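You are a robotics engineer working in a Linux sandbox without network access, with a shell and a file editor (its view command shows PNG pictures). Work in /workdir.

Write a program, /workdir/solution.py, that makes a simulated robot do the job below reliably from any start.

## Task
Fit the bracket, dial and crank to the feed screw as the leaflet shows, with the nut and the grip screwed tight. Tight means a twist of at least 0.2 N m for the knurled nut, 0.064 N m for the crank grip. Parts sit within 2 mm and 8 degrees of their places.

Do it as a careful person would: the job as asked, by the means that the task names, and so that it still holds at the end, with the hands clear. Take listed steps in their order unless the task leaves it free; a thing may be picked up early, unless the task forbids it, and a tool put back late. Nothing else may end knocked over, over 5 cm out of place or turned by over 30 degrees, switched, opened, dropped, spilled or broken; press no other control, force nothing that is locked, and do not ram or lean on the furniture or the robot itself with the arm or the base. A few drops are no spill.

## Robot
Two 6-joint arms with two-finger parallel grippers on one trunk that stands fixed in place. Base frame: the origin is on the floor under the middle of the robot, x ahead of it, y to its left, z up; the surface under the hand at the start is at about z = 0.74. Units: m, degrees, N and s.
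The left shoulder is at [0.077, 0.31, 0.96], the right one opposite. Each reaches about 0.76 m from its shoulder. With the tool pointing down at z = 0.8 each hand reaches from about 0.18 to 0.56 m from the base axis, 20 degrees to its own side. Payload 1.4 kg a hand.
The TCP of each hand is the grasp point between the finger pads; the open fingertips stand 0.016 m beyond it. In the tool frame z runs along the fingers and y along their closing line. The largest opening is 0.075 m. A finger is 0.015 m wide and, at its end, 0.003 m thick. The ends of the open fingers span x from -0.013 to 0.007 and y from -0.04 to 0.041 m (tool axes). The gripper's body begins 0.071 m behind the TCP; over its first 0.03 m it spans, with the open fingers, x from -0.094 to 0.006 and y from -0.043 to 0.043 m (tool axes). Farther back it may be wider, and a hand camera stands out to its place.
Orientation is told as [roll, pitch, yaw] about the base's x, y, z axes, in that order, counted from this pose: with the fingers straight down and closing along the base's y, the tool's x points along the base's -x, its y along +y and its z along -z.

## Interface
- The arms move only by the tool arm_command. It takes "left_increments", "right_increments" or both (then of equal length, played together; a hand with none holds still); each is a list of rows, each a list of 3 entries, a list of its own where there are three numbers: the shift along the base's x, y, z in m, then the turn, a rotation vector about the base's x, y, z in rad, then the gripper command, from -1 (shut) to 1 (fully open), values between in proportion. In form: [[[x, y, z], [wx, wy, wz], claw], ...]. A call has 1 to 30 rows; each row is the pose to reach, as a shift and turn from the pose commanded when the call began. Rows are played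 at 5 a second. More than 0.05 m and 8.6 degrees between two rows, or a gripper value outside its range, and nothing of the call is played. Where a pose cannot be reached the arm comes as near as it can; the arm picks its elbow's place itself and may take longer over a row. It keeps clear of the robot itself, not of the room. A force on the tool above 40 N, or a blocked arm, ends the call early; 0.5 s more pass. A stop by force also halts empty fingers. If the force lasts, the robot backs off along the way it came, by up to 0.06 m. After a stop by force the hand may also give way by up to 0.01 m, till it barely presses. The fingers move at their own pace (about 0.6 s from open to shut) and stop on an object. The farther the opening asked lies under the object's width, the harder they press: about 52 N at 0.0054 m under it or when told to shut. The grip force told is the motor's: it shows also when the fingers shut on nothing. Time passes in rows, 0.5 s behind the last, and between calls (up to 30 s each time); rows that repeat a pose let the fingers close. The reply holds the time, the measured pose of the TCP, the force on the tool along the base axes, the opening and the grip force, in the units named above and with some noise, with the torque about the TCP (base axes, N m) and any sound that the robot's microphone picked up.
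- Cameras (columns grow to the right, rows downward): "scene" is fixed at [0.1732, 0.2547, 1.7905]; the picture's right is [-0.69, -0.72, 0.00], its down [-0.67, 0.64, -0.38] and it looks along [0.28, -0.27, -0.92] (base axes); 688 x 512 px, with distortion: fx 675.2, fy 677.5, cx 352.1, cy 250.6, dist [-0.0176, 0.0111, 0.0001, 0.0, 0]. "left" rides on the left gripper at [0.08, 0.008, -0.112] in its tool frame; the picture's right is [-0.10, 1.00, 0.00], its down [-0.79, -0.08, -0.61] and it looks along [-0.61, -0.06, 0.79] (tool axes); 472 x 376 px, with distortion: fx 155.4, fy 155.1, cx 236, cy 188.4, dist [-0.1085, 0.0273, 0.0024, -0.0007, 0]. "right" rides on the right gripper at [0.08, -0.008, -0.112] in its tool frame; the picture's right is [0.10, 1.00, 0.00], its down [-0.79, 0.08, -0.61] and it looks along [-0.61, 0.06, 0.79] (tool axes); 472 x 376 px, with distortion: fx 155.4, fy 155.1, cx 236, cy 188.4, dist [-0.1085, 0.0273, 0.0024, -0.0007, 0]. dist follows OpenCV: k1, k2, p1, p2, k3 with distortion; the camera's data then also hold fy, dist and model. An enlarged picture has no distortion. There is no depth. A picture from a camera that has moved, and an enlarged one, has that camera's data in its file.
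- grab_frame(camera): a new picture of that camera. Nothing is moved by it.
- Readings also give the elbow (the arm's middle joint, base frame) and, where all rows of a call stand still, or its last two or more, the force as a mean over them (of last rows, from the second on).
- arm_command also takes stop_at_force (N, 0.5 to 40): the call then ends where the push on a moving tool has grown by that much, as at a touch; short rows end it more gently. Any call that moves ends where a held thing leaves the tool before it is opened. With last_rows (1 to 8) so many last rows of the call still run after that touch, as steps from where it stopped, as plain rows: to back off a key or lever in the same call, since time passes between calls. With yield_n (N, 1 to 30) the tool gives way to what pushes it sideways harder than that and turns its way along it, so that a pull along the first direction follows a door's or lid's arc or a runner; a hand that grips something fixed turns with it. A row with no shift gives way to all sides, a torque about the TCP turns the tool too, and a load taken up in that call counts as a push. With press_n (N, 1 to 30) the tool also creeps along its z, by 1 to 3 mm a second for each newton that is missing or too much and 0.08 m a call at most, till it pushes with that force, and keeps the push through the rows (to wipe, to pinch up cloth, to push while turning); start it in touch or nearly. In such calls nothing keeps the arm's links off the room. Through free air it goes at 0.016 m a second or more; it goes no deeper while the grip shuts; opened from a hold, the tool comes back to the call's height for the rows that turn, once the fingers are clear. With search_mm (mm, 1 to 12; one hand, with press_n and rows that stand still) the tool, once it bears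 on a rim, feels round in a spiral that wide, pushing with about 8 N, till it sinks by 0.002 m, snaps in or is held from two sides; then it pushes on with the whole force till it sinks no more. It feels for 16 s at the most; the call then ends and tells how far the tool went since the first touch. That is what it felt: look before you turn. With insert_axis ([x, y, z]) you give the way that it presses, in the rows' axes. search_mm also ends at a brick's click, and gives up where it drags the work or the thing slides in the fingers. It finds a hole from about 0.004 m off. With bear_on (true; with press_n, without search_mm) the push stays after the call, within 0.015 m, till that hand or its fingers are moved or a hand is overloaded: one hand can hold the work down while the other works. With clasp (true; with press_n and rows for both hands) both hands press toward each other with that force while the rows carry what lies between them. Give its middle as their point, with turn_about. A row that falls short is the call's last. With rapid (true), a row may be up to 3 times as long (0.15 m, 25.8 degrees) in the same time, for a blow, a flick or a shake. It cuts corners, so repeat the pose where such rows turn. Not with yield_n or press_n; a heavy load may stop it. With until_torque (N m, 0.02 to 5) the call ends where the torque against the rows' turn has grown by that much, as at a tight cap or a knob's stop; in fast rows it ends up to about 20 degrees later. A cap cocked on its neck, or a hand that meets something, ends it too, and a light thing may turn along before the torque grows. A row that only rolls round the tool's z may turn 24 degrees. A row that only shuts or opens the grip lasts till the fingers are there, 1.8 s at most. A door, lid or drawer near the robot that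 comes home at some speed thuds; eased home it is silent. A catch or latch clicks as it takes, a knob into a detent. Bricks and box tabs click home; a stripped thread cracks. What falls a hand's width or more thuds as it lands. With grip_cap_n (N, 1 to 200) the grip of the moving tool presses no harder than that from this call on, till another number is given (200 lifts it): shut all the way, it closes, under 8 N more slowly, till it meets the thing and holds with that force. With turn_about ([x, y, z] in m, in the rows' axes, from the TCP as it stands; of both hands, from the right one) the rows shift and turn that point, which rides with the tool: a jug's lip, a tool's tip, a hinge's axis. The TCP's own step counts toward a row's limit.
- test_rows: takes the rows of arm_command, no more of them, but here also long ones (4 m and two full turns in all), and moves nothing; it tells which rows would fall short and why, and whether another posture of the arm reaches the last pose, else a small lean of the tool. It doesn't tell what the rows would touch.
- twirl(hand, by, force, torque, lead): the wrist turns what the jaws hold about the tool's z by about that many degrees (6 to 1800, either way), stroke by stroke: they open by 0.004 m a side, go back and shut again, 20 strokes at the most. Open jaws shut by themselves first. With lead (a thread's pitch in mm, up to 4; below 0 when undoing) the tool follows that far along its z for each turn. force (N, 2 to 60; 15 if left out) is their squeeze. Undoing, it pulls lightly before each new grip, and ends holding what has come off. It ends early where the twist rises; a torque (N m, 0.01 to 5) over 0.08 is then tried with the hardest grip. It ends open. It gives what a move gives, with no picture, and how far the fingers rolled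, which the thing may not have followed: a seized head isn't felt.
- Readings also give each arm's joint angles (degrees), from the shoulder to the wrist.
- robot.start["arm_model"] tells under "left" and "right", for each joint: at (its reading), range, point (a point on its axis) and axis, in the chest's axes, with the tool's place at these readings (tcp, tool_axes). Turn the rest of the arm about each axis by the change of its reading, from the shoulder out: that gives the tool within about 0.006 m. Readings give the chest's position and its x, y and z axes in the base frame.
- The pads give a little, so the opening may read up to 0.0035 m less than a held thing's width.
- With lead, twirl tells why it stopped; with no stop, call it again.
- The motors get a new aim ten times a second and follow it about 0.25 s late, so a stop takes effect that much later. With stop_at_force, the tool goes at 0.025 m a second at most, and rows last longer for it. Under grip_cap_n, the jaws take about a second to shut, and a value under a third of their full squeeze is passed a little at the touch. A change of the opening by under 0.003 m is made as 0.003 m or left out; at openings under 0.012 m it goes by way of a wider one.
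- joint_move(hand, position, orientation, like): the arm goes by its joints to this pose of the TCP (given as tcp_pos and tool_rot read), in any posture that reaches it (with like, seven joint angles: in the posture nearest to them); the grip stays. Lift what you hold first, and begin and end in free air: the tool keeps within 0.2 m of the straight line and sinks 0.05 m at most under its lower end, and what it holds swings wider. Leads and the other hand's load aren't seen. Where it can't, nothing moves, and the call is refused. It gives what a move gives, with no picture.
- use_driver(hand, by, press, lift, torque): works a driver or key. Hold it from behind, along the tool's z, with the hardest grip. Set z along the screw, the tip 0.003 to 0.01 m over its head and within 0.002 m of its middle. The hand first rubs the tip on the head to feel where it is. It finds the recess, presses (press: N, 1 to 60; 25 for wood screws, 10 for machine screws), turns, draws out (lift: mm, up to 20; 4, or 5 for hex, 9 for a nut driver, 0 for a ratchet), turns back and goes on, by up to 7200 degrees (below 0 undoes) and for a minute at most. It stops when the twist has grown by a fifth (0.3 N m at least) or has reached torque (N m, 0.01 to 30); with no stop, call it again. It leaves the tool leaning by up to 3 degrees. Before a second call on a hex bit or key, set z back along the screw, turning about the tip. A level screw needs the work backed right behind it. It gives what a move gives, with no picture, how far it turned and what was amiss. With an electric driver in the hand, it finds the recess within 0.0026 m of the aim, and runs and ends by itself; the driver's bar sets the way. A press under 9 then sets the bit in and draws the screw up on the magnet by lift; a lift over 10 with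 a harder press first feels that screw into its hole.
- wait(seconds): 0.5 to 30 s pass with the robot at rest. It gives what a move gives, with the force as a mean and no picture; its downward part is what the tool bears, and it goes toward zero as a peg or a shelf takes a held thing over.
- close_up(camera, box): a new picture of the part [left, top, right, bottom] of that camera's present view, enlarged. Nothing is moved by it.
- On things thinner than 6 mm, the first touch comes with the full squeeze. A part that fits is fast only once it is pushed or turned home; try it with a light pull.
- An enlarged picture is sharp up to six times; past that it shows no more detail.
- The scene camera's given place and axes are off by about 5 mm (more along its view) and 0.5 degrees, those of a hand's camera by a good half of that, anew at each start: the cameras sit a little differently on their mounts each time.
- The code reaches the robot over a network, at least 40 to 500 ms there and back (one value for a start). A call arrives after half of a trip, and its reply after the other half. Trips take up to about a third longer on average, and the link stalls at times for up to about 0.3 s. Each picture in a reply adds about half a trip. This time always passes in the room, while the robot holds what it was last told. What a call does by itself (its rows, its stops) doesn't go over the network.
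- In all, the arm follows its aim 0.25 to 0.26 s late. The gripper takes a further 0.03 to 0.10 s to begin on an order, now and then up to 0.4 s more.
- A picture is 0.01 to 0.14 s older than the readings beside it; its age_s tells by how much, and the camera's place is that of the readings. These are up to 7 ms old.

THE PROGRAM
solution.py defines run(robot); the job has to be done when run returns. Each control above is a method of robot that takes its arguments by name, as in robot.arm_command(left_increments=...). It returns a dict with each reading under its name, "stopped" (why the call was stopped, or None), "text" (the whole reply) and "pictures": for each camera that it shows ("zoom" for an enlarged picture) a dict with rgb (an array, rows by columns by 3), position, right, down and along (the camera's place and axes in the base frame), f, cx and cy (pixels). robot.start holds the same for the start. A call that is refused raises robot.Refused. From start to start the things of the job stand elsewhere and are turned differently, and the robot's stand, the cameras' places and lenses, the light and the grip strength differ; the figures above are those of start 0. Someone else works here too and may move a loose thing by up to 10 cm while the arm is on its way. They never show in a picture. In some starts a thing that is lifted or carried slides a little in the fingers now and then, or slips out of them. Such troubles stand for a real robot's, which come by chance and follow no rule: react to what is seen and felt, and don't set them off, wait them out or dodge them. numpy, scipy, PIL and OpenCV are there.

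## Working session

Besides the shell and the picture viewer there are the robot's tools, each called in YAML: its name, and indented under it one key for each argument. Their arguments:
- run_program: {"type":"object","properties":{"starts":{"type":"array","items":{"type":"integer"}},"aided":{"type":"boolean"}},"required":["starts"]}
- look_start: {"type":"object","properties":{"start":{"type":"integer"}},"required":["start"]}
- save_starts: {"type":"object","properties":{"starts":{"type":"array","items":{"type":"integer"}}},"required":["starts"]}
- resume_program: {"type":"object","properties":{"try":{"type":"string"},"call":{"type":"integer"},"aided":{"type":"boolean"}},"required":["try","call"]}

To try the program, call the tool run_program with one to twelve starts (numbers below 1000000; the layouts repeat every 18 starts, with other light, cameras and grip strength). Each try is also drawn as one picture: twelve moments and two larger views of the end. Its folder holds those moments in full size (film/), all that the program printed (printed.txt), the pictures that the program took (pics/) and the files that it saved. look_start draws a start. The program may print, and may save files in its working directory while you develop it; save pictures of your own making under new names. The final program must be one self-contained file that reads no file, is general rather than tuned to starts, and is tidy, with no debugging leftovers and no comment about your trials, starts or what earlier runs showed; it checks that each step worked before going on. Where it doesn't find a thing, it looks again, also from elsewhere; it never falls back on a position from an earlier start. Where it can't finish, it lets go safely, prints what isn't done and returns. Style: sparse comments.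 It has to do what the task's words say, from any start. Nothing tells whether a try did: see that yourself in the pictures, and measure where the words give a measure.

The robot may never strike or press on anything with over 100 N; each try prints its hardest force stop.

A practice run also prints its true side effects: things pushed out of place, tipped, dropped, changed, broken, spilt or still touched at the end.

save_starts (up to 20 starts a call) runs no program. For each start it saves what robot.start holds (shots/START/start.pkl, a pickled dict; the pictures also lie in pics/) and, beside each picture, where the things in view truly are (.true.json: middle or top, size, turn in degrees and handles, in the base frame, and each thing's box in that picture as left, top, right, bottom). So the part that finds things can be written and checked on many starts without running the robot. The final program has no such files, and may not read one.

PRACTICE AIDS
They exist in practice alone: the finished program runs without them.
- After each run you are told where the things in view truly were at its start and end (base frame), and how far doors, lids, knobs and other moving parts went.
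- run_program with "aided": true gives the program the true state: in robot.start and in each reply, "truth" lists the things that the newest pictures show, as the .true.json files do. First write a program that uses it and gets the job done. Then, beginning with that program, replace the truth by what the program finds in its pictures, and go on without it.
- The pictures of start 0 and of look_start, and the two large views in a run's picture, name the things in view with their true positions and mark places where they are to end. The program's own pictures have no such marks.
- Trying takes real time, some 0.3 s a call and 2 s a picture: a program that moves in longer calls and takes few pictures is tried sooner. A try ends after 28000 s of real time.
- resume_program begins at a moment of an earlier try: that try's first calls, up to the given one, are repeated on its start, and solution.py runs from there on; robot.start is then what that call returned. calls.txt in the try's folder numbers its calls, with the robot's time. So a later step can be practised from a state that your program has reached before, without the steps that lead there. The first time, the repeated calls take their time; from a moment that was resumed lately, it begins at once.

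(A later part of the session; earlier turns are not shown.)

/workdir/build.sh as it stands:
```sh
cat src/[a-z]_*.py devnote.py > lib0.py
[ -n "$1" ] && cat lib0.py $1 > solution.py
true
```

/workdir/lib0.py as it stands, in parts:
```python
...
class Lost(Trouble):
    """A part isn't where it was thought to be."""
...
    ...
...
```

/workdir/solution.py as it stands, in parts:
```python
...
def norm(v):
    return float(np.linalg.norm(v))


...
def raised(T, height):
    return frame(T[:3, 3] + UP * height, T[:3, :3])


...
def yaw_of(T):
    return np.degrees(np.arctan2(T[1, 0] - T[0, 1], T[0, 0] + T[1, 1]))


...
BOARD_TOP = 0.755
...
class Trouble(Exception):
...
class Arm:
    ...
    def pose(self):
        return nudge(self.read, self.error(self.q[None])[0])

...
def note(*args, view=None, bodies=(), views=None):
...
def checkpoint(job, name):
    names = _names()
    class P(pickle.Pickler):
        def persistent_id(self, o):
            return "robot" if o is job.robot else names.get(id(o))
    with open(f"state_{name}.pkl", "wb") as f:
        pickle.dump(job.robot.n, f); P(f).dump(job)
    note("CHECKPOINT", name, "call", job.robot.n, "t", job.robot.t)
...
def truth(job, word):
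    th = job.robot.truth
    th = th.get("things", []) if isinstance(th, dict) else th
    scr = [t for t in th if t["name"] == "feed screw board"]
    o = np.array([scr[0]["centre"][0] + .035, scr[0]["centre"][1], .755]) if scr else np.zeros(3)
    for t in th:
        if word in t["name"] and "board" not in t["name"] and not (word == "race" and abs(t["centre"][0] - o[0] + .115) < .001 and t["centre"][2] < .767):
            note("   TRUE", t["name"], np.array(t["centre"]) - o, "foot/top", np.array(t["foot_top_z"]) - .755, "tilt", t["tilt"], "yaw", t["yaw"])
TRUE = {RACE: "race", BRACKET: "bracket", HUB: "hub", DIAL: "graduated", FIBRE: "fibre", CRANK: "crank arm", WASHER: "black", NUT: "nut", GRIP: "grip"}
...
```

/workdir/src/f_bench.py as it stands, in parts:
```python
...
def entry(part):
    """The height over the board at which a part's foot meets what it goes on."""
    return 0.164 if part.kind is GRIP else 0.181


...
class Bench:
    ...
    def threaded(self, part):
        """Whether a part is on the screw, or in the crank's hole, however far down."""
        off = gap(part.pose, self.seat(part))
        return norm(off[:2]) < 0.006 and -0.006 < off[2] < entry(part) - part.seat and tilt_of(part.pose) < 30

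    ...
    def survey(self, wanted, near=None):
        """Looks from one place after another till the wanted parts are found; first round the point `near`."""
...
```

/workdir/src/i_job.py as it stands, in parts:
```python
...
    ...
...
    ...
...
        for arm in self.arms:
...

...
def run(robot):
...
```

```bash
        arm.jaws(max(gape(kind) * MM if kind else 0, min(arm.width + 0.014 * (arm.claw < -0.9), 0.075)))
        back = unit(arm.chain.root - arm.pose[:3, 3]) * [1, 1, 0]
        poses = [nudge(arm.pose, np.r_[UP * rise + back * b, 0, 0, 0]) for b in (0, 0.004, 0.008)]
        arm.follow([poses[np.argmax(arm.room(poses) > 0)]], 0.02)

    def set_down(self, arm, target):
        part = arm.load
        self.travel(arm, raised(target, 0.02) @ inv(arm.held))
        self.look(arm)
        self.in_hand(arm, part)
        self.glide(arm, raised(target, 0.5 * MM) @ inv(arm.held), within=1.5 * MM)
        self.release(arm, 0.04)
        tilt = min((0, *RESTS.get(part.kind, ())), key=lambda t: abs(t - tilt_of(target)))
        part.pose, support = self.measure(self.dress(arm.zoom(part.corners(0.02)), arm), part, 0.012, tilt=tilt)
        truth(self, TRUE[part.kind])
        if support < 0.55:
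            raise Lost(f"the {part.kind.name} didn't stay where it was set down")

    def put_aside(self, arm):
        """Frees a hand that holds a part, on the screw or on the board."""
        part = arm.load
        if self.threaded(part):
            return self.release(arm, 0.2 - part.seat)
        for spot in self.free_spots(part)[:40]:
            for _, target in self.puts(arm, part, inv(arm.held), spot):
                return self.set_down(arm, target)
        self.set_down(arm, part.home)


class Fitter(Handler):
    """Sets parts on the screw, with the free hand's camera watching from the side."""

    def watch(self, arm, tools, point):
        """Brings the free hand's camera to where it sees the point across the working hand's line of sight."""
        helper, ahead = self.other(arm), heading_of(tools[0])
        poses = [helper.pose]
        for heading, far, high, pitch, squint in product(range(-110, 111, 20), (0.22, 0.27, 0.33), (0.03, 0.09),
                                                         (30, 50), (-35, 0, 35)):
            if heading * helper.sign < 35 and abs(wrap(heading - ahead, 180)) > 35:
                R = hand_axes(heading + squint, pitch)
                poses.append(frame(point + rot_z(heading) @ [-far, 0, high] - R @ helper.mount[:3, 3], R))
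        rays = point - (poses @ helper.mount)[:, :3, 3]
        across = np.abs(np.cross(unit(rays), rot_z(ahead)[:, 0])[:, 2])
        merit = (across - 1.5 * np.linalg.norm(rays, axis=1) + 0.1 * np.minimum(helper.room(poses) - 5, 0)
                 + 20 * np.minimum(self.clearance(poses, hand_balls(75), np.r_[self.obstacles(), self.SPINDLE]) - 0.04, 0)
                 + 20 * np.minimum(self.apart(helper.balls(poses), arm.balls(tools)) - 0.065, 0))
        merit[0] += 0.15
        points = point + np.array(list(product((-1, 0, 1), (-1, 0, 1), (-2, -1, 0, 1)))) * 0.022
        best = -np.inf, None
        for i in np.argsort(-merit)[:40]:
            helper.lens.T = poses[i] @ helper.mount
            best = max(best, (merit[i] + helper.lens.clear(points, [(hand(75), poses[i])]).mean(), i))
        note("watch", best[1], best[0], across[best[1]], norm(rays[best[1]]))
        if helper.opening < 70:
            helper.jaws(0.075)
        if best[1]:
            self.travel(helper, poses[best[1]], polite=True)
            self.look(helper)

    def sights(self, arms, part, points):
        """Enlarged pictures, each with its camera's place set right by what the part goes on."""
        shape, pose = SCREW, self.base
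        if part.kind is GRIP:
            shape, pose = self.crank.body
        elif part.kind is NUT and self.threaded(part):
            shape, pose = next(p.body for p in self.parts if p.kind is DIAL)
            points = np.r_[points, apply(pose, shape.edges[::9, 0])]
        views = [self.dress(a.zoom(points), a) for a in arms]
        for v in views:
            others = [b for b in self.landmarks() + self.bodies() if b[0] is not shape]
            T, support = locate([v], shape, [pose], 0.004, spread(1.5, 1.5, 0.01, 0.01), others, least=0.03)
            note("  sight", support, gap(T, pose)[:3])
            if support > 0.35:
                v.T = pose @ inv(T) @ v.T
        return views

    def gauge(self, arm, pivots):
        """Measures the held part against what it goes on, from both hands. Returns by how much it was off."""
        part = arm.load
        before = part.pose = arm.pose @ arm.held
        foot = np.r_[self.seat(part)[:2, 3], min(before[2, 3], BOARD_TOP + entry(part))]
        points = np.r_[part.corners(0.006), [foot - UP * 0.025, [*foot[:2], BOARD_TOP + entry(part)]]]
        views = self.sights([arm, self.other(arm)], part, points)
        stack = [(SCREW, self.base), *(p.body for p in self.parts if p.fitted)]
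        seen = self.find_held(arm, part, views, 3, pivots, stack)
        truth(self, TRUE[part.kind])
        if not seen and not self.threaded(part):
            raise Trouble(f"the {part.kind.name} can't be made out over its place")
        return norm(gap(part.pose, before)[:3])

    def inspect(self, part, arms, fall=0.0):
        """Measures a part that stands on the screw and may have fallen by up to `fall`. False if it isn't seen."""
        views = self.sights(arms, part, np.r_[part.corners(0.008), part.corners(0.008) - UP * fall])
        guesses = [raised(part.pose, -d) for d in np.linspace(0, fall, int(fall / 0.004) + 1)]
        pose, support = locate(views, part.kind.shape, guesses, 0.004, spread(0.7, 3, 2, 4 if part.kind.period else 0),
                               self.landmarks() + self.bodies(part))
        note("inspect", part.kind.name, support, gap(pose, self.seat(part)), views=views, bodies=[(part.kind.shape, pose)])
        truth(self, TRUE[part.kind])
        if support > 0.45:
            part.pose = pose
        return support > 0.45

    def release_height(self, arm, yaw):
        """How low the held part's foot can go before it or the fingertips meet something."""
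        part = arm.load
        if part.kind in LEADS:
            return entry(part) - 5.5 * MM
        if part.kind is CRANK and abs(wrap(yaw + 90)) > 10:
            return 0.1645
        under = [p.seat + top * MM for p in self.parts if p.fitted for _, r, top in p.kind.bulk if r > part.kind.width / 2]
        return max(part.seat, max(under, default=0) - apply(inv(arm.held), FINGER_CORNER)[2]) + MM

    def lower(self, arm, yaw):
        """Takes the held part down to where it can be let go, backing off and measuring anew where it catches."""
        part, top = arm.load, entry(arm.load) + 0.006

        def go(height, shift=(0, 0), **options):
            pose = nudge(self.seat(part, yaw), np.r_[shift, height - part.seat, 0, 0, 0])
            return self.glide(arm, pose @ inv(arm.held), **options)

        for shift in np.array([(0, 0), (0, 0), (0.8, 0), (-0.8, 0), (0, 0.8), (0, -0.8)]) * MM:
            start = min(top, part.pose[2, 3] - BOARD_TOP + 0.004)
            for _ in range(3):
                go(start, shift)
                if self.gauge(arm, 0.05 if start > entry(part) else 0.02) < 1.5 * MM:
                    break
            low = self.release_height(arm, yaw)
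            for height in [h for h in (0.168,) if low + 0.01 < h < start - 0.004] + [low]:
                free = go(height, shift, within=1.5 * MM)
                self.gauge(arm, 0)
                if part.pose[2, 3] - BOARD_TOP > height + (0.0025 if free else 0.0015):
                    note("BLOCKED", free, height)
                    break
            else:
                return
        raise Trouble(f"the {part.kind.name} won't go down")

    def slide_on(self, arm, target):
        part, yaw = arm.load, yaw_of(inv(self.base) @ target)
        threaded = self.threaded(part)
        height = part.pose[2, 3] - BOARD_TOP + MM if threaded else entry(part) + 0.02

        def tool(z, turn=yaw):
            return raised(self.seat(part, turn), z - part.seat) @ inv(arm.held)

        if threaded:
            now = yaw_of(inv(self.base) @ part.pose)
            yaw = now + wrap(yaw - now) if part.kind.period else now
            path = [tool(height, turn) for turn in np.linspace(now, yaw, 8)]
        else:
            self.travel(arm, tool(height))
            self.look(arm)
            path = [tool(height)]
        self.watch(arm, [*path[::-1], tool((height + part.seat) / 2, yaw), tool(part.seat, yaw)],
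                   raised(self.seat(part), entry(part) - part.seat)[:3, 3])
        if threaded:
            arm.follow(path, 0.01, 0.06)
        if part.kind is GRIP and not self.inspect(self.crank, self.arms):
            raise Trouble("the crank can't be made out")
        self.gauge(arm, 0.05)
        self.lower(arm, yaw)
        if part.kind in LEADS:
            self.start_thread(arm, yaw)
        self.release(arm, 0.2 - (part.pose[2, 3] - BOARD_TOP) if part.kind is not GRIP else 0.035)
        self.check_seat(part, [arm] if part.kind in LEADS else self.arms)

    def check_seat(self, part, arms):
        seat = self.seat(part, yaw_of(inv(self.base) @ part.pose))
        part.pose = raised(seat, part.pose[2, 3] - seat[2, 3])
        if not self.inspect(part, arms, 0 if part.kind in LEADS else max(0, part.pose[2, 3] - seat[2, 3])):
            raise Lost(f"the {part.kind.name} isn't seen on the screw")
        yaw = yaw_of(inv(self.base) @ part.pose)
        askew = part.kind.period and abs(wrap(yaw + 90, part.kind.period)) > 8
        if part.kind not in LEADS and abs(part.pose[2, 3] - seat[2, 3]) < 0.002 and not askew:
            part.pose, part.fitted = self.seat(part, yaw), True

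    def start_thread(self, arm, yaw):
        """Gives the held part its first turn, so that it stands when let go."""
        part, G = arm.load, inv(arm.held)
        self.park(self.other(arm))
        yaws = self.sweep(arm, part, G)
        turn = float(np.clip(wrap(yaw - yaws[-1] - 90) + 90, 0, 140)) if len(yaws) else 0
        height = part.pose[2, 3] - BOARD_TOP - part.seat
        note("start thread", turn)
        arm.play(arm.readings([raised(self.seat(part, yaw - t), height - LEADS[part.kind] * t / 180) @ G
                               for t in np.linspace(0, turn, int(turn / 6) + 2)]), arm.read)
        note("M", arm.moment)
        truth(self, TRUE[part.kind])

    def screw_down(self, part):
        """Turns a part home stroke by stroke, till the pads slip on it."""
        kind = part.kind
        arm, G, yaws = self.plan_strokes(part)
        note("strokes", arm.side, tilt_of(G @ frame(R=TOOL_DOWN)), yaws[0], yaws[-1])
        self.park(self.other(arm))
        yaws = np.linspace(yaws[0], yaws[-1], int((yaws[0] - yaws[-1]) / 7.4) + 2)
        lead = LEADS[kind] * (yaws[0] - yaws[-1] - 5) / 360
        left = part.pose[2, 3] - BOARD_TOP - part.seat
        part.pose = raised(self.seat(part, yaws[0]), left)
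        self.approach(arm, part, G)
        trims, twists, home = np.zeros((2, 6)), [], 0
        for count in range(int(0.02 / lead)):
            hard = kind is NUT and left < MM
            heights = np.maximum(np.linspace(left, left - lead, len(yaws)), 0)
            for back in (0, 1):
                reads = arm.readings([raised(self.seat(part, yaw), z) @ G for yaw, z in zip(yaws, heights)])[::1 - 2 * back]
                stopped = arm.play([nudge(T, trims[back]) for T in reads], arm.read if count == back == 0 else None,
                                   first=gape(kind) * MM * back, grip_cap_n=200 if hard else 25)
                if stopped or not back and abs(arm.width / MM - kind.width) > 4:
                    raise Trouble(f"a stroke on the {kind.name} went amiss: {stopped or 'the fingers missed it'}")
                miss = gap(reads[-1], arm.read)
                trims[back] += 0.6 * miss * [1, 1, 1, 0.5, 0.5, 0]
                if not back:
                    twists.append(arm.moment[2])
                    note(" stroke", count, left * 1e3, "M", arm.moment[2], arm.width * 1e3, miss)
                if count == 0:
                    self.look(arm)
            home += left < 0
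            left -= lead
            part.pose = raised(self.seat(part), max(left, 0))
            rise = min(twists[-2:]) - np.median(twists[:6])
            done = home * lead > 0.8 * LEADS[kind] and (rise > 0.08 or home * lead > 2.5 * LEADS[kind])
            if done or count % 4 == 3 and left > 0:
                if not self.inspect(part, [arm]):
                    raise Trouble(f"the {kind.name} can't be made out")
                seen = part.pose[2, 3] - BOARD_TOP - part.seat
                if done and seen < 0.0018:
                    part.pose, part.fitted = self.seat(part), True
                    return self.release(arm, 0.035)
                left, home = seen if done else (left + seen) / 2, 0
        raise Trouble(f"the {kind.name} doesn't come tight")
E
cat > src/i_job.py <<'E'


class Job(Fitter):
    def prepare(self):
        self.find_board()
        for arm in self.arms:
            self.calibrate(arm)
        self.survey(self.parts)

    def advance(self, part):
        """One step with a part: onto the screw, down its thread, or to a handier place."""
        if part.kind in LEADS and self.threaded(part):
            return self.screw_down(part)
        plan = self.plan(part, part.pose)
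        ferry = None if self.threaded(part) or plan and plan.merit >= 1 else self.plan_ferry(part)
        if ferry and (not plan or ferry.merit > plan.merit + 1):
            plan = ferry
        if not plan:
            raise Trouble(f"no hand can take the {part.kind.name} where it lies")
        note("PLAN", part.kind.name, "ferry" if plan is ferry else "", plan.arm.side, plan.merit, "pitch", tilt_of(plan.grasp @ frame(R=TOOL_DOWN)), heading_of(part.pose @ plan.grasp), heading_of(plan.target @ plan.grasp))
        part.home = part.pose
        self.take(plan.arm, part, plan.grasp)
        if plan is ferry:
            self.set_down(plan.arm, plan.target)
        else:
            self.slide_on(plan.arm, plan.target)

    def free_hands(self):
        for arm in self.arms:
            if arm.load:
                self.put_aside(arm)
            elif arm.claw < -0.9 or self.clearance([arm.pose], hand_balls(arm.opening), np.r_[self.obstacles(), self.SPINDLE])[0] < 0.015:
                self.release(arm, 0.04)

    def fit(self, part):
        near, trouble = None, None
        for _ in range(12):
            try:
                checkpoint(self, f"p{self.parts.index(part)}_{_}")
                if trouble:
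                    self.free_hands()
                if isinstance(trouble, Lost):
                    near, part.pose = near if part.pose is None else part.pose[:3, 3], None
                trouble = None
                if part.pose is None:
                    self.survey([part], self.base[:3, 3] if near is None else near)
                if part.pose is None:
                    break
                self.advance(part)
                if part.fitted:
                    return
            except (Trouble, self.robot.Refused) as e:
                trouble = e
                note("TROUBLE", type(e).__name__, e)
                truth(self, TRUE[part.kind])
                raise_in_dev(self)
        raise Trouble(f"the {part.kind.name} wasn't found" if part.pose is None else str(trouble or "too many tries"))


def run(robot):
    job = Job(Counted(robot))
    try:
        job.prepare()
        for part in job.parts:
            job.fit(part)
    except (Trouble, robot.Refused) as trouble:
        print(f"Stopped: {trouble}. Not done:", ", ".join(p.kind.name for p in job.parts if not p.fitted))
        note("GAVE UP", trouble)
    try:
        job.free_hands()
        if job.base is not None:
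            for arm in job.arms:
                job.park(arm)
    except (Trouble, robot.Refused) as trouble:
        print(f"The hands aren't quite clear: {trouble}")
E
python - <<'E'
s=open('/workdir/src/f_bench.py').read()
s=s.replace('''    pose: np.ndarray = None
    fitted''','''    pose: np.ndarray = None
    home: np.ndarray = None     # where it was last picked up
    fitted''')
open('/workdir/src/f_bench.py','w').write(s)
E
cat >> devnote.py <<'E'
_troubles = [0]
def raise_in_dev(job):
    _troubles[0] += 1
    if _troubles[0] > 5: raise SystemExit("too many troubles")
E
sh build.sh && python - <<'E'
import re
s=open('/workdir/t10.py').read()
s=s.replace('''        pl=b.plan(p,p.pose);o=p.kind.name[:2].upper()+' '
''','''        if p.kind is NUT and s%18 in(1,10): p.pose=resting(NUT,np.r_[p.middle[:2],.74],0,180)
        pl=b.plan(p,p.pose);o=p.kind.name[:2].upper()+' '
''').replace('''        out.append(o+(txt(pl,p.pose) if pl else 'NONE'));p.pose''','''        if pl and p.kind is CRANK and abs(yaw_of(pl.target)+90)>5:
            o+='['+txt(pl,p.pose)+']';p.pose=raised(pl.target,.012);pl=b.plan(p,p.pose)
        if pl and p.kind in LEADS:
            sw=b.sweep(pl.arm,p,pl.grasp);a,G,ys=b.plan_strokes(p);o+=f'(first {wrap(yaw_of(pl.target)-sw[-1]-90)+90:.0f}; {a.side[0]}{tilt_of(G@frame(R=TOOL_DOWN)):.0f} {ys[0]:.0f}..{ys[-1]:.0f}) '
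        out.append(o+(txt(pl,p.pose) if pl else 'NONE'));p.pose''')
open('/workdir/t10.py','w').write(s)
E
(python t10.py 0 1 2 3 5 8 9 > /tmp/a.txt 2>&1 &  python t10.py 10 11 12 14 15 16 17 > /tmp/b.txt 2>&1; wait; cat /tmp/a.txt /tmp/b.txt)
```

```text
0 TH l12 p45 -40>-40|BR r12 p45 49>3|TH r12 p45 50>30|HU r12 p45 62>30|DI l10 p45 -15>-40|FI r11 p45 20>30|CR r14 p45 90>90|BL l11 p45 -60>-40|NU (first 120; r45 100..-40) r10 p45 19>70|GR (first 125; r45 95..-45) r12 p45 -10>70 2s
1 TH r12 p45 60>30|BR l12 p45 -6>-37|TH l12 p40 0>-40|HU l12 p45 19>-40|DI l10 p45 21>-40|FI l11 p45 -40>-40|CR [r7 p45 90>30]r12 p45 30>90|BL l11 p45 -50>-40|NU {r7 p132 70>-50}(first 85; l45 50..-90) r10 p70 130>70|GR (first 80; l45 45..-95) r12 p45 20>70 2s
2 TH l12 p45 -30>-40|BR l11 p45 -78>-17|TH r12 p45 50>30|HU l12 p45 -11>-40|DI l10 p45 -2>-40|FI l11 p45 -50>-40|CR r8 p45 90>90|BL r11 p45 10>30|NU (first 100; r55 95..-35) r10 p45 7>70|GR (first 110; r55 95..-45) r12 p45 0>70 2s
3 TH r12 p45 40>30|BR l10 p52 35>-67|TH r12 p45 50>30|HU r12 p52 54>30|DI l9 p52 -13>-40|FI r11 p45 20>30|CR r11 p45 90>90|BL r11 p45 10>30|NU (first 115; r45 90..-45) r10 p45 -5>70|GR (first 120; r45 90..-50) r12 p45 -10>70 2s
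5 TH l12 p45 -20>-40|BR l11 p45 -67>-27|TH l12 p45 -20>-40|HU l12 p45 -4>-30|DI l9 p45 -42>-40|FI l11 p45 -40>-40|CR [r5 p52 90>30]r16 p72 30>90|BL l11 p45 -50>-40|NU (first 70; l75 35..-90) r10 p52 1>60|GR (first 50; r75 90..-35) r12 p45 0>40 2s
8 TH l12 p45 -30>-40|BR r12 p45 45>63|TH l12 p45 -20>-40|HU l12 p45 6>-40|DI l10 p45 7>-40|FI l11 p45 -50>-40|CR r14 p45 90>90|BL l11 p45 -60>-40|NU (first 105; l45 35..-105) l10 p45 -62>0|GR (first 105; r45 105..-35) r12 p45 10>70 2s
9 TH l12 p45 -10>-40|BR l12 p45 -6>-17|TH l12 p45 0>-40|HU l12 p45 21>-40|DI l10 p45 12>-40|FI l11 p45 -40>-40|CR [r6 p45 90>50]r13 p60 50>90|BL l11 p45 -50>-40|NU (first 45; l45 50..-90) r10 p52 23>50|GR (first 95; l55 40..-95) l12 p52 -40>0 2s
10 TH r12 p45 40>30|BR {l10 p30 -50>-50}r12 p45 30>23|TH r12 p45 40>30|HU l3 p52 -6>-40|DI r10 p52 42>30|FI r11 p45 10>30|CR {r3 p30 90>-10}[r8 p45 -10>30]r10 p72 30>90|BL r11 p45 10>30|NU {r9 p132 10>-90}(first 115; r75 90..-45) r10 p70 90>70|GR (first 95; r55 80..-45) r12 p45 -10>60 3s
11 TH r12 p45 40>30|BR r12 p45 57>73|TH r12 p45 50>30|HU l12 p52 -8>-40|DI l10 p52 -1>-40|FI r11 p45 20>30|CR r11 p45 90>90|BL r11 p45 10>30|NU (first 115; r45 90..-45) r10 p45 33>70|GR (first 120; r45 90..-50) r12 p45 -10>70 2s
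12 TH r12 p45 50>30|BR l11 p45 13>-77|TH l12 p45 -30>-40|HU l12 p45 0>-40|DI r10 p45 60>30|FI r11 p45 30>30|CR r14 p45 90>90|BL l11 p45 -60>-40|NU (first 100; r45 105..-35) l9 p45 -53>0|GR (first 115; r45 100..-40) r12 p45 0>70 2s
14 TH l12 p45 -20>-40|BR l12 p45 4>-37|TH r12 p45 60>30|HU l12 p45 6>-40|DI l10 p45 0>-40|FI r11 p45 40>30|CR r14 p45 90>90|BL r11 p45 30>30|NU (first 85; l45 40..-100) r10 p45 27>70|GR (first 95; l45 35..-105) r12 p45 10>70 2s
15 TH r12 p45 50>30|BR r12 p45 39>43|TH l12 p45 -20>-40|HU l12 p45 5>-40|DI l10 p45 2>-40|FI r11 p45 30>30|CR [r7 p45 90>30]r19 p60 30>90|BL r11 p45 20>30|NU (first 85; l55 30..-95) r10 p45 2>70|GR (first 95; r55 95..-35) r12 p45 10>70 2s
16 TH l12 p45 -20>-40|BR r12 p45 68>43|TH l12 p45 -10>-40|HU l12 p45 4>-40|DI l10 p45 14>-40|FI l11 p45 -40>-40|CR [r7 p45 90>30]r19 p60 30>90|BL l11 p45 -50>-40|NU (first 50; l45 40..-90) r10 p45 22>50|GR (first 70; l55 30..-95) r12 p45 10>60 2s
17 TH l12 p45 -30>-40|BR r11 p45 82>-7|TH l12 p45 -20>-40|HU l12 p45 7>-40|DI l10 p45 -1>-40|FI l11 p45 -50>-40|CR r14 p45 90>90|BL l11 p45 -60>-40|NU (first 100; l45 35..-105) r10 p45 8>70|GR (first 105; r45 105..-35) r12 p45 10>70 2s
```

```bash
cd /workdir && python - <<'E'
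def sub(path, old, new, count=1):
    s=open(path).read()
    assert s.count(old)>=1, (path, old)
    open(path,'w').write(s.replace(old,new,count))
sub('src/f_bench.py','-0.006 < off[2] < entry(part) - part.seat and','-0.006 < off[2] < entry(part) - part.seat - 0.002 and')
s=open('src/i_job.py').read()
a=s.index('    def fit('); b=s.index('def run(')
s=s[:a]+'''    def search(self, part):
        """Finds a part anew: on the screw if it was last near there, else round where it was."""
        near, seat = self.base[:3, 3] if part.pose is None else part.pose[:3, 3], self.seat(part)
        if part.pose is not None and norm((near - seat[:3, 3])[:2]) < 0.02 and near[2] > seat[2, 3] - 0.01:
            part.pose = raised(self.seat(part, yaw_of(part.pose)), min(near[2] - BOARD_TOP, entry(part) - 0.005) - part.seat)
            try:
                return self.check_seat(part, self.arms)
            except Lost:
                pass
        part.pose = None
        self.survey([part], near)

    def fit(self, part):
        trouble, lost = None, part.pose is None
        for _ in range(12):
            try:
                checkpoint(self, f"p{self.parts.index(part)}_{_}")
                if trouble:
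                    self.free_hands()
                if lost:
                    self.search(part)
                trouble, lost = None, False
                if part.pose is None:
                    raise Lost(f"the {part.kind.name} wasn't found")
                if not part.fitted:
                    self.advance(part)
                if part.fitted:
                    return
            except (Trouble, self.robot.Refused) as e:
                if isinstance(e, Lost) and part.pose is None:
                    raise
                trouble, lost = e, lost or isinstance(e, Lost)
                note("TROUBLE", type(e).__name__, e)
                truth(self, TRUE[part.kind])
                raise_in_dev(self)
        raise trouble or Trouble(f"the {part.kind.name} doesn't sit in its place")


'''+s[b:]
open('src/i_job.py','w').write(s)
E
echo > e0.py; sh build.sh e0.py; python -m pyflakes solution.py 2>&1 | head
```

```text
python3.13: No module named pyflakes
```

run_program:
  starts: [36,37,41,46]
  aided: true

```text
start 36: the program crashed; ended at 597 s after 445 calls; force stops 0; side effects: none; picture: runs/027_start36/film.png
truly, at the start (base frame, m): thrust race middle [0.365, 0.025, 0.766], turned -90.0 degrees; thrust race middle [0.365, 0.085, 0.766], turned -90.0 degrees; screw bracket middle [0.44, 0.041, 0.765], turned 139.0 degrees; dial hub middle [0.365, 0.239, 0.768], turned -8.0 degrees; graduated dial middle [0.541, 0.21, 0.764], turned -85.0 degrees; fibre washer middle [0.365, -0.195, 0.764], turned -90.0 degrees; crank arm middle [0.48, -0.249, 0.768], turned -90.0 degrees; black washer middle [0.365, -0.26, 0.764], turned -90.0 degrees; knurled nut middle [0.556, -0.176, 0.763], turned -171.0 degrees; crank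 grip middle [0.48, -0.355, 0.788], turned -90.0 degrees
truly, at the end (base frame, m): thrust race middle [0.48, -0.085, 0.876], turned -90.0 degrees; screw bracket middle [0.48, -0.086, 0.866], turned 92.0 degrees; dial hub middle [0.48, -0.085, 0.894], turned -38.0 degrees; graduated dial middle [0.48, -0.085, 0.894], turned -115.0 degrees; fibre washer middle [0.48, -0.085, 0.905], turned -77.0 degrees; crank arm middle [0.48, -0.249, 0.768], turned -90.0 degrees; black washer middle [0.365, -0.26, 0.764], turned -90.0 degrees; knurled nut middle [0.556, -0.176, 0.763], turned -171.0 degrees; crank grip middle [0.48, -0.355, 0.788], turned -90.0 degrees; feed screw middle [0.48, -0.085, 0.845], turned -90.0 degrees; feed screw board middle [0.445, -0.085, 0.758], turned -90.0 degrees; leaflet middle [0.728, -0.051, 0.873], turned -90.0 degrees
too many troubles

start 37: the program crashed; ended at 519 s after 381 calls; force stops 0; side effects: none; picture: runs/027_start37/film.png
truly, at the start (base frame, m): thrust race middle [0.365, 0.225, 0.766], turned -90.0 degrees; thrust race middle [0.365, 0.285, 0.766], turned -90.0 degrees; screw bracket middle [0.513, 0.219, 0.765], turned 124.0 degrees; dial hub middle [0.477, 0.41, 0.768], turned 99.0 degrees; graduated dial middle [0.399, 0.424, 0.764], turned -19.0 degrees; fibre washer middle [0.365, 0.005, 0.764], turned -90.0 degrees; crank arm middle [0.48, -0.049, 0.768], turned -90.0 degrees; black washer middle [0.365, -0.06, 0.764], turned -90.0 degrees; knurled nut middle [0.269, -0.056, 0.747], turned 57.0 degrees; crank grip middle [0.48, -0.155, 0.788], turned -90.0 degrees; feed screw middle [0.48, 0.115, 0.845], turned -90.0 degrees; feed screw board middle [0.445, 0.115, 0.758],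 turned -90.0 degrees; leaflet middle [0.726, 0.187, 0.873], turned -85.0 degrees
truly, at the end (base frame, m): thrust race middle [0.48, 0.114, 0.851], turned -120.0 degrees; thrust race middle [0.48, 0.115, 0.876], turned -130.0 degrees; screw bracket middle [0.48, 0.115, 0.866], turned 92.0 degrees; dial hub middle [0.48, 0.115, 0.894], turned 39.0 degrees; graduated dial middle [0.48, 0.114, 0.894], turned -79.0 degrees; fibre washer middle [0.48, 0.114, 0.905], turned -91.0 degrees; crank arm middle [0.48, -0.049, 0.768], turned -90.0 degrees; black washer middle [0.365, -0.06, 0.764], turned -90.0 degrees; knurled nut middle [0.269, -0.056, 0.747], turned 57.0 degrees; crank grip middle [0.48, -0.155, 0.788], turned -90.0 degrees; feed screw middle [0.48, 0.115, 0.845], turned -90.0 degrees; feed screw board middle [0.445, 0.115, 0.758], turned -90.0 degrees; leaflet middle [0.726, 0.187, 0.873], turned -85.0 degrees
too many troubles

start 41: the program crashed; ended at 461 s after 454 calls; force stops 0; side effects: none; picture: runs/027_start41/film.png
truly, at the start (base frame, m): thrust race middle [0.465, 0.125, 0.766], turned -90.0 degrees; thrust race middle [0.465, 0.185, 0.766], turned -90.0 degrees; screw bracket middle [0.439, 0.032, 0.765], turned 53.0 degrees; dial hub middle [0.626, 0.231, 0.768], turned -4.0 degrees; graduated dial middle [0.472, 0.302, 0.764], turned 38.0 degrees; fibre washer middle [0.465, -0.095, 0.764], turned -90.0 degrees; crank arm middle [0.58, -0.149, 0.768], turned -90.0 degrees; black washer middle [0.465, -0.16, 0.764], turned -90.0 degrees; knurled nut middle [0.434, -0.309, 0.763], turned 101.0 degrees; crank grip middle [0.58, -0.255, 0.788], turned -90.0 degrees
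truly, at the end (base frame, m): thrust race middle [0.58, 0.015, 0.876], turned -109.0 degrees; screw bracket middle [0.58, 0.014, 0.866], turned 93.0 degrees; dial hub middle [0.58, 0.015, 0.894], turned -43.0 degrees; graduated dial middle [0.581, 0.015, 0.894], turned 39.0 degrees; fibre washer middle [0.58, 0.015, 0.905], turned -89.0 degrees; crank arm middle [0.58, -0.149, 0.768], turned -90.0 degrees; black washer middle [0.465, -0.16, 0.764], turned -90.0 degrees; knurled nut middle [0.434, -0.309, 0.763], turned 101.0 degrees; crank grip middle [0.58, -0.255, 0.788], turned -90.0 degrees; feed screw middle [0.58, 0.015, 0.845], turned -90.0 degrees; feed screw board middle [0.545, 0.015, 0.758], turned -90.0 degrees; leaflet middle [0.815, -0.097, 0.873], turned -89.0 degrees
too many troubles

start 46: the program crashed; ended at 463 s after 419 calls; force stops 0; side effects: none; picture: runs/027_start46/film.png
truly, at the start (base frame, m): thrust race middle [0.465, 0.025, 0.766], turned -90.0 degrees; thrust race middle [0.465, 0.085, 0.766], turned -90.0 degrees; screw bracket middle [0.395, -0.065, 0.761], turned 95.0 degrees; dial hub middle [0.599, 0.207, 0.768], turned -16.0 degrees; graduated dial middle [0.503, 0.201, 0.764], turned 172.0 degrees; fibre washer middle [0.465, -0.195, 0.764], turned -90.0 degrees; crank arm middle [0.58, -0.249, 0.768], turned -90.0 degrees; black washer middle [0.465, -0.26, 0.764], turned -90.0 degrees; knurled nut middle [0.528, -0.477, 0.747], turned 59.0 degrees; crank grip middle [0.58, -0.355, 0.788], turned -90.0 degrees; feed screw middle [0.58, -0.085, 0.845], turned -90.0 degrees; feed screw board middle [0.545, -0.085, 0.758], turned -90.0 degrees
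truly, at the end (base frame, m): screw bracket middle [0.581, -0.085, 0.866], turned 92.0 degrees; dial hub middle [0.58, -0.085, 0.894], turned -47.0 degrees; graduated dial middle [0.58, -0.085, 0.894], turned 161.0 degrees; fibre washer middle [0.581, -0.085, 0.905], turned -70.0 degrees; crank arm middle [0.58, -0.249, 0.768], turned -90.0 degrees; black washer middle [0.465, -0.26, 0.764], turned -90.0 degrees; knurled nut middle [0.528, -0.477, 0.747], turned 59.0 degrees; crank grip middle [0.58, -0.355, 0.788], turned -90.0 degrees; feed screw middle [0.58, -0.085, 0.845], turned -90.0 degrees; feed screw board middle [0.545, -0.085, 0.758], turned -90.0 degrees; leaflet middle [0.851, -0.06, 0.873], turned -80.0 degrees
too many troubles
```

```bash
cd /workdir; for s in 36 37 41 46; do echo == $s; grep "PLAN\|TROUBLE\|BLOCKED\|STOPPED\|SHORT\|TEXT\|inspect" runs/027_start$s/notes.txt | cut -c1-130; done; ls -la --time-style=full-iso runs/027_start*/notes.txt | cut -c30-
```

```text
== 36
7s PLAN thrust race  right 11.9 pitch 45.0 50.0 30.3
9s inspect thrust race 0.888 [-0.1 0.1 -0.4 0.2 -0.1 -19.9] #40 #41
9s PLAN bracket  right 11.5 pitch 45.0 39.7 -6.717
10s inspect bracket 0.770 [-0.0 -0.5 -0.2 -0.2 0.4 93.2] #56 #57
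11s PLAN thrust race  left 11.9 pitch 45.0 -40.0 -39.7
12s inspect thrust race 0.707 [0.3 -0.1 -0.3 -0.1 -0.1 -0.1] #73 #74
12s PLAN hub  right 11.9 pitch 45.0 60.0 30.3
14s inspect hub 0.833 [0.2 0.3 0.0 -0.1 -0.1 -29.9] #90 #91
14s PLAN dial  left 9.916 pitch 45.0 -10.000 -39.7
16s inspect dial 0.771 [0.2 -0.4 -0.3 -0.1 0.1 -29.8] #108 #109
16s PLAN fibre washer  right 10.8 pitch 45.0 20.0 30.3
18s inspect fibre washer 0.831 [0.2 -0.3 0.0 -0.1 -0.2 10.2] #124 #125
18s PLAN crank  right 14.3 pitch 45.0 90.4 90.3
19s TROUBLE Lost the fingers didn't get round the crank
22s PLAN crank  right 14.2 pitch 45.0 90.2 90.3
22s TROUBLE Lost the fingers didn't get round the crank
24s PLAN crank  right 14.3 pitch 45.0 90.2 90.3
24s TROUBLE Lost the fingers didn't get round the crank
26s PLAN crank  right 14.3 pitch 45.0 90.2 90.3
26s TROUBLE Lost the fingers didn't get round the crank
28s PLAN crank  right 14.2 pitch 45.0 90.2 90.3
28s TROUBLE Lost the fingers didn't get round the crank
30s PLAN crank  right 14.3 pitch 45.0 90.2 90.3
30s TROUBLE Lost the fingers didn't get round the crank
== 37
0s SHORT 2 right row 1 (row 1: joint 4 at its end (1 is at the shoulder); short by 0.005 m and 0.0 degrees)
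8s PLAN thrust race  right 11.9 pitch 45.0 60.0 29.6
9s BLOCKED False 0.168
10s inspect thrust race 0.843 [-0.5 -0.3 -0.4 -0.1 0.1 -30.1] #64 #65
10s PLAN bracket  left 11.9 pitch 45.0 -6.440 -37.4
12s inspect bracket 0.762 [0.2 0.4 -0.4 0.1 0.1 91.9] #80 #81
12s PLAN thrust race  left 11.9 pitch 45.0 -0.000 -40.4
14s inspect thrust race 0.651 [0.1 -0.0 -0.2 -0.1 -0.0 -39.9] #98 #99
14s PLAN hub  left 11.9 pitch 45.0 20.0 -40.4
15s inspect hub 0.741 [-0.6 0.1 0.1 0.1 0.1 -59.9] #114 #115
16s PLAN dial  left 9.907 pitch 45.0 20.0 -40.4
18s inspect dial 0.714 [-0.6 -0.8 -0.2 -0.0 -0.0 -60.0] #130 #131
18s PLAN fibre washer  left 10.7 pitch 45.0 -40.0 -40.4
19s inspect fibre washer 0.789 [-0.6 -0.4 -0.2 0.1 -0.3 -0.3] #146 #147
19s TROUBLE Trouble no hand can take the crank where it lies
20s TROUBLE Trouble no hand can take the crank where it lies
20s TROUBLE Trouble no hand can take the crank where it lies
20s TROUBLE Trouble no hand can take the crank where it lies
20s TROUBLE Trouble no hand can take the crank where it lies
20s TROUBLE Trouble no hand can take the crank where it lies
== 41
7s PLAN thrust race  right 11.6 pitch 52.0 50.0 31.2
8s BLOCKED False 0.093
9s inspect thrust race 0.874 [-0.6 -0.1 -0.6 -0.0 0.1 -20.0] #48 #49
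9s PLAN bracket  left 11.2 pitch 52.0 -45.0 -5.808
11s BLOCKED False 0.168
11s BLOCKED False 0.168
12s BLOCKED False 0.102
13s inspect bracket 0.660 [-0.1 -0.2 0.1 -0.4 -0.1 92.7] #84 #85
13s PLAN thrust race  left 11.5 pitch 52.0 -20.0 -38.8
15s inspect thrust race 0.638 [-0.5 0.1 -0.2 -0.2 -0.1 -20.1] #103 #104
15s PLAN hub  left 11.5 pitch 52.0 -0.000 -38.8
17s inspect hub 0.740 [0.1 0.6 0.6 0.1 0.3 -39.9] #122 #123
17s PLAN dial  left 8.993 pitch 52.0 -40.0 -38.8
19s inspect dial 0.796 [0.3 0.6 -0.1 -0.1 0.1 -0.3] #138 #139
19s PLAN fibre washer  right 10.4 pitch 52.0 30.0 31.2
21s inspect fibre washer 0.860 [0.1 0.3 -0.1 0.1 -0.0 0.1] #155 #156
21s PLAN crank  right 0.926 pitch 52.0 91.2 31.2
21s TROUBLE Lost the crank isn't where it was
23s TROUBLE Trouble no hand can take the crank where it lies
23s TROUBLE Trouble no hand can take the crank where it lies
23s TROUBLE Trouble no hand can take the crank where it lies
23s TROUBLE Trouble no hand can take the crank where it lies
23s TROUBLE Trouble no hand can take the crank where it lies
== 46
6s PLAN thrust race  right 11.9 pitch 45.0 40.0 30.0
8s inspect thrust race 0.866 [-0.4 0.1 -0.5 0.1 -0.0 -10.0] #42 #43
8s PLAN bracket  right 5.345 pitch 40.0 51.4 53.0
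10s BLOCKED False 0.102
11s inspect bracket 0.761 [0.4 0.0 -0.3 0.0 0.1 91.8] #65 #66
11s PLAN thrust race  right 11.9 pitch 45.0 40.0 30.0
13s inspect thrust race 0.686 [0.2 -0.4 -0.2 -0.1 0.0 -10.0] #81 #82
13s PLAN hub  left 4.417 pitch 52.0 -10.000 -40.0
15s BLOCKED False 0.127
15s inspect hub 0.795 [0.2 -0.3 -0.0 0.3 0.4 -29.9] #103 #104
15s PLAN dial  right 9.482 pitch 52.0 40.0 30.0
17s inspect dial 0.734 [0.1 0.9 -0.0 0.0 -0.1 -10.0] #120 #121
17s PLAN fibre washer  right 10.7 pitch 45.0 10.0 30.0
20s BLOCKED False 0.149
21s inspect fibre washer 0.859 [0.4 0.2 -0.1 -0.2 0.0 19.9] #145 #146
21s TROUBLE Trouble no hand can take the crank where it lies
21s TROUBLE Trouble no hand can take the crank where it lies
21s TROUBLE Trouble no hand can take the crank where it lies
21s TROUBLE Trouble no hand can take the crank where it lies
21s TROUBLE Trouble no hand can take the crank where it lies
21s TROUBLE Trouble no hand can take the crank where it lies
7 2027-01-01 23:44:34.879935929 +0000 runs/027_start36/notes.txt
4 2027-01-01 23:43:43.558008874 +0000 runs/027_start37/notes.txt
7 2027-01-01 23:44:32.754010949 +0000 runs/027_start41/notes.txt
3 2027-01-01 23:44:08.950009945 +0000 runs/027_start46/notes.txt
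```

```bash
cd /workdir && for s in 36 41; do echo == $s; grep -A16 "PLAN crank" runs/027_start$s/notes.txt | head -24| cut -c1-150; done; for s in 37 41 46; do grep -i "crank" runs/027_start$s/notes.txt | head -3 | cut -c1-150; done; echo; grep -B7 -A9 BLOCKED runs/027_start41/notes.txt | cut -d' ' -f2- | cut -c1-130 | head -70
```

```text
== 36
18s PLAN crank  right 14.3 pitch 45.0 90.4 90.3
18s travel left [290.0 430.0 1030.0] 0
18s travel right [482.8 -255.7 814.4] 0
18s look right 0.693 [-0.3 -2.7 0.6 -0.1 -0.2 0.0] #126
18s measure crank 0 (0.477 0.735) [-0.4 -151.3 7.0] 0.008 -89.2 #127
18s moved [0.0 -1.7 0.0 0.0 -0.0 0.4]
18s   glide 0.053 [-0.4 0.2 -0.8 0.2 0.4 0.1] [-1.8 -0.2 1.8]
18s   glide 0.044 [0.6 0.3 -1.1 -0.1 -0.2 0.1] [0.2 -0.4 2.0]
18s   glide 0.035 [-0.5 0.5 -1.1 -0.1 -0.2 0.2] [-0.4 -0.4 2.5]
18s   glide 0.025 [0.1 -0.3 -0.7 -0.1 -0.2 0.1] [-0.5 -0.9 3.1]
19s held 0.337 [-1.4 2.9 10.1 34.5 0.4 -0.0] at [-1.6 -148.6 16.8] 34.4 #128
19s TROUBLE Lost the fingers didn't get round the crank
19s    TRUE crank arm [0.0 -164.0 13.0] foot/top [7.0 19.0] tilt 0 yaw -90.0
19s CHECKPOINT p6_1 call 366 t 475.3
19s travel right [442.7 -235.8 925.0] 0
19s look right 0.780 [0.2 -0.7 -0.9 0.1 0.1 -0.1] #129
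20s travel right [463.1 -244.4 905.0] 0
--
22s PLAN crank  right 14.2 pitch 45.0 90.2 90.3
22s travel right [483.1 -256.8 814.4] 0
22s look right 0.727 [-0.2 0.3 0.3 -0.0 0.0 0.2] #132
22s measure crank 0 (0.553 0.750) [-0.5 -153.0 7.0] 0.011 -89.2 #133
22s moved [-0.4 -2.3 0.0 0.0 -0.0 0.5]
22s   glide 0.052 [-1.0 0.6 -1.3 0.3 0.1 0.5] [-0.7 0.8 2.1]
== 41
21s PLAN crank  right 0.926 pitch 52.0 91.2 31.2
21s travel right [584.4 -152.9 813.5] 0
21s look right 0.595 [-2.5 -1.5 -0.9 -0.4 -0.5 -0.8] #157
21s measure crank 0 (0.000 0.000) [-0.4 -128.5 0.0] 0.000 -88.8 #158
21s TROUBLE Lost the crank isn't where it was
21s    TRUE crank arm [-0.0 -164.0 13.0] foot/top [7.0 19.0] tilt 0 yaw -90.0
21s CHECKPOINT p6_1 call 450 t 449.8
21s travel left [290.0 430.0 1030.0] 0
21s travel right [515.6 -140.9 925.0] 0
21s look right 0.641 [0.5 -1.4 -1.1 0.1 0.2 -0.1] #159
23s measure crank 0 (0.921) [0.2 -149.8 7.0] 0.006 -88.9 #160
23s spot crank 0.379 0.921 0.787 0.006
23s TROUBLE Trouble no hand can take the crank where it lies
23s    TRUE crank arm [-0.0 -164.0 13.0] foot/top [7.0 19.0] tilt 0 yaw -90.0
23s CHECKPOINT p6_2 call 454 t 459.4
23s TROUBLE Trouble no hand can take the crank where it lies
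23s    TRUE crank arm [-0.0 -164.0 13.0] foot/top [7.0 19.0] tilt 0 yaw -90.0
4s measure crank 0 (0.533 0.516 0.396 0.736) [115.1 244.9 -9.5] 41.9 -89.3 #15
4s spot crank 0.239 0.736 0.669 41.9
19s TROUBLE Trouble no hand can take the crank where it lies
4s measure crank 0 (0.461 0.409 0.271 0.469) [127.3 88.9 -17.8] 39.8 -174.6 #13
4s spot crank 0.238 0.469 0.877 39.8
6s measure crank 0 (0.947) [0.3 -149.4 7.0] 0.006 -88.8 #19
4s measure crank 0 (0.489 0.428 0.441 0.443) [170.5 206.7 -15.0] 0.007 7.251 #11
4s spot crank 0.219 0.489 0.613 0.007
4s measure crank 0 (0.498 0.384 0.375 0.454) [165.6 154.6 -15.0] 0.006 102.3 #12

  glide 0.139 [0.0 0.3 -4.4 -0.0 0.3 -0.1] [0.3 0.2 1.6]
  glide 0.133 [0.1 -0.1 -4.6 -0.0 0.3 -0.1] [-0.2 0.0 2.2]
  glide 0.128 [-0.3 0.5 -5.5 -0.0 0.3 -0.1] [-0.1 0.0 2.3]
  sight 0.870 [-0.0 -0.1 -1.5]
  sight 0.821 [0.5 -0.2 1.1]
held 0.752 [0.2 -2.1 0.2 -2.6 4.2 -0.0] at [0.1 -2.6 116.1] 4.800 #38 #39
   TRUE thrust race [-0.0 0.0 121.0] foot/top [117.0 126.0] tilt 0 yaw -109.0
BLOCKED False 0.093
  glide 0.127 [-0.4 -0.1 0.5 0.3 -0.3 -0.1] [6.1 3.0 -2.0]
  glide 0.132 [-0.6 -0.1 0.2 0.2 0.0 -0.0] [2.3 0.3 -2.6]
  sight 0.867 [-0.8 1.9 0.1]
  sight 0.843 [0.5 -0.2 1.1]
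held 0.758 [0.4 -2.3 -1.5 0.2 -0.3 0.0] at [0.5 -2.4 118.0] 0.252 #40 #41
   TRUE thrust race [-0.0 0.0 123.0] foot/top [117.0 129.0] tilt 5 yaw -109.0
  glide 0.134 [-0.9 -0.0 -0.3 -0.1 0.4 -0.2] [0.1 -2.3 -4.0]
  glide 0.134 [-0.7 -0.1 -0.8 -0.2 0.4 0.1] [5.8 2.3 -2.1]
  glide 0.135 [-0.5 -0.1 -1.2 -0.2 0.4 0.1] [3.9 1.4 -2.6]
--
  glide 0.212 [-0.5 0.2 -4.7 0.2 0.1 -0.3] [2.7 -1.5 -1.4]
  glide 0.207 [0.2 -0.4 -4.9 0.1 0.2 -0.2] [3.5 -2.9 -0.7]
  glide 0.206 [-0.6 -0.0 -8.8 0.2 0.2 -0.2] [-1.2 0.1 -0.7]
  sight 0.845 [0.2 0.9 0.8]
  sight 0.931 [0.4 -0.1 -0.6]
held 0.672 [0.3 1.0 1.9 0.0 0.0 -0.0] at [1.0 0.8 178.4] 0.234 #64 #65
   TRUE screw bracket [1.0 1.0 188.0] foot/top [178.0 199.0] tilt 1 yaw 93.0
BLOCKED False 0.168
  glide 0.209 [-3.5 0.6 0.4 0.4 0.7 -0.2] [-7.0 4.1 -2.9]
  glide 0.209 [-3.1 0.3 0.6 0.4 0.7 -0.2] [7.4 -4.1 1.8]
  glide 0.209 [-2.8 0.5 -0.1 0.3 0.7 0.1] [-1.2 0.1 -3.8]
  glide 0.208 [1.1 -0.3 1.1 -0.3 -0.2 0.1] [4.1 -2.7 -2.2]
  sight 0.819 [0.5 -0.2 1.9]
  sight 0.897 [0.5 -0.1 -0.5]
held 0.610 [0.3 0.8 -1.4 0.1 0.8 -0.0] at [-0.9 1.2 179.6] 1.089 #66 #67
   TRUE screw bracket [-0.0 1.0 190.0] foot/top [179.0 200.0] tilt 0 yaw 93.0
  glide 0.208 [0.8 -1.3 2.3 -0.4 -1.0 0.2] [4.5 -4.5 -2.3]
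--
   TRUE screw bracket [-2.0 -1.0 192.0] foot/top [182.0 203.0] tilt 1 yaw 92.0
  glide 0.209 [0.6 -0.4 -3.2 -0.1 -0.1 -0.0] [3.2 -1.5 0.0]
  glide 0.207 [-0.8 0.0 -6.3 0.0 0.2 -0.1] [-0.1 0.1 0.5]
  sight 0.855 [0.6 2.5 1.0]
  sight 0.947 [0.4 -0.2 -0.5]
held 0.672 [-0.8 -1.7 1.4 -0.0 -0.0 -0.0] at [-0.3 -1.7 180.0] 0.151 #70 #71
   TRUE screw bracket [-0.0 -2.0 190.0] foot/top [179.0 201.0] tilt 2 yaw 92.0
BLOCKED False 0.168
  glide 0.209 [-0.6 -0.1 1.5 0.2 0.4 -0.3] [2.1 -1.4 -0.5]
  glide 0.208 [-0.3 0.0 2.8 0.1 0.3 -0.3] [-4.7 3.3 -3.9]
  glide 0.212 [-1.5 1.4 -0.7 0.4 0.7 -0.2] [-1.5 0.7 -3.3]
  glide 0.214 [-2.4 1.1 -3.2 0.4 0.7 -0.2] [-0.7 -0.7 -2.0]
  sight 0.848 [0.8 2.9 1.2]
  sight 0.867 [0.6 -0.2 -0.2]
held 0.640 [-0.4 -0.4 -0.3 0.0 -0.2 -0.0] at [2.9 -1.6 186.6] 0.895 #72 #73
   TRUE screw bracket [3.0 -2.0 197.0] foot/top [185.0 208.0] tilt 2 yaw 93.0
  glide 0.208 [0.7 -0.2 1.1 -0.1 0.1 -0.0] [-3.4 2.5 -3.6]
--
  glide 0.189 [0.1 -1.1 -1.4 -0.0 -0.2 0.1] [1.5 -1.6 0.0]
  glide 0.186 [-0.8 -0.5 -3.8 0.1 0.1 0.0] [-0.5 -0.2 0.2]
  glide 0.181 [0.4 1.3 -5.1 0.2 0.3 0.2] [-1.5 0.1 0.2]
  sight 0.844 [0.3 0.8 1.0]
  sight 0.990 [0.9 -0.3 0.2]
held 0.701 [1.1 1.4 -0.1 0.0 -0.0 -0.0] at [1.1 0.0 154.2] 0.302 #76 #77
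   TRUE screw bracket [2.0 0.0 165.0] foot/top [154.0 176.0] tilt 2 yaw 92.0
BLOCKED False 0.102
  glide 0.182 [-1.9 0.6 2.8 0.2 0.4 0.2] [-0.1 1.0 -1.0]
  glide 0.183 [-1.7 0.7 2.4 0.2 0.4 0.2] [3.3 -2.1 -3.1]
  glide 0.184 [-0.8 1.1 0.6 -0.2 0.4 0.1] [-3.6 3.0 -4.8]
  glide 0.185 [-0.9 0.7 0.3 -0.2 0.4 0.1] [-1.1 1.4 -4.5]
  sight 0.878 [-0.1 0.0 2.4]
  sight 0.898 [0.8 -0.4 -0.1]
held 0.702 [0.7 1.0 -1.3 -0.1 -0.4 -0.0] at [0.8 0.5 156.3] 0.746 #78 #79
   TRUE screw bracket [1.0 0.0 167.0] foot/top [156.0 177.0] tilt 1 yaw 93.0
```

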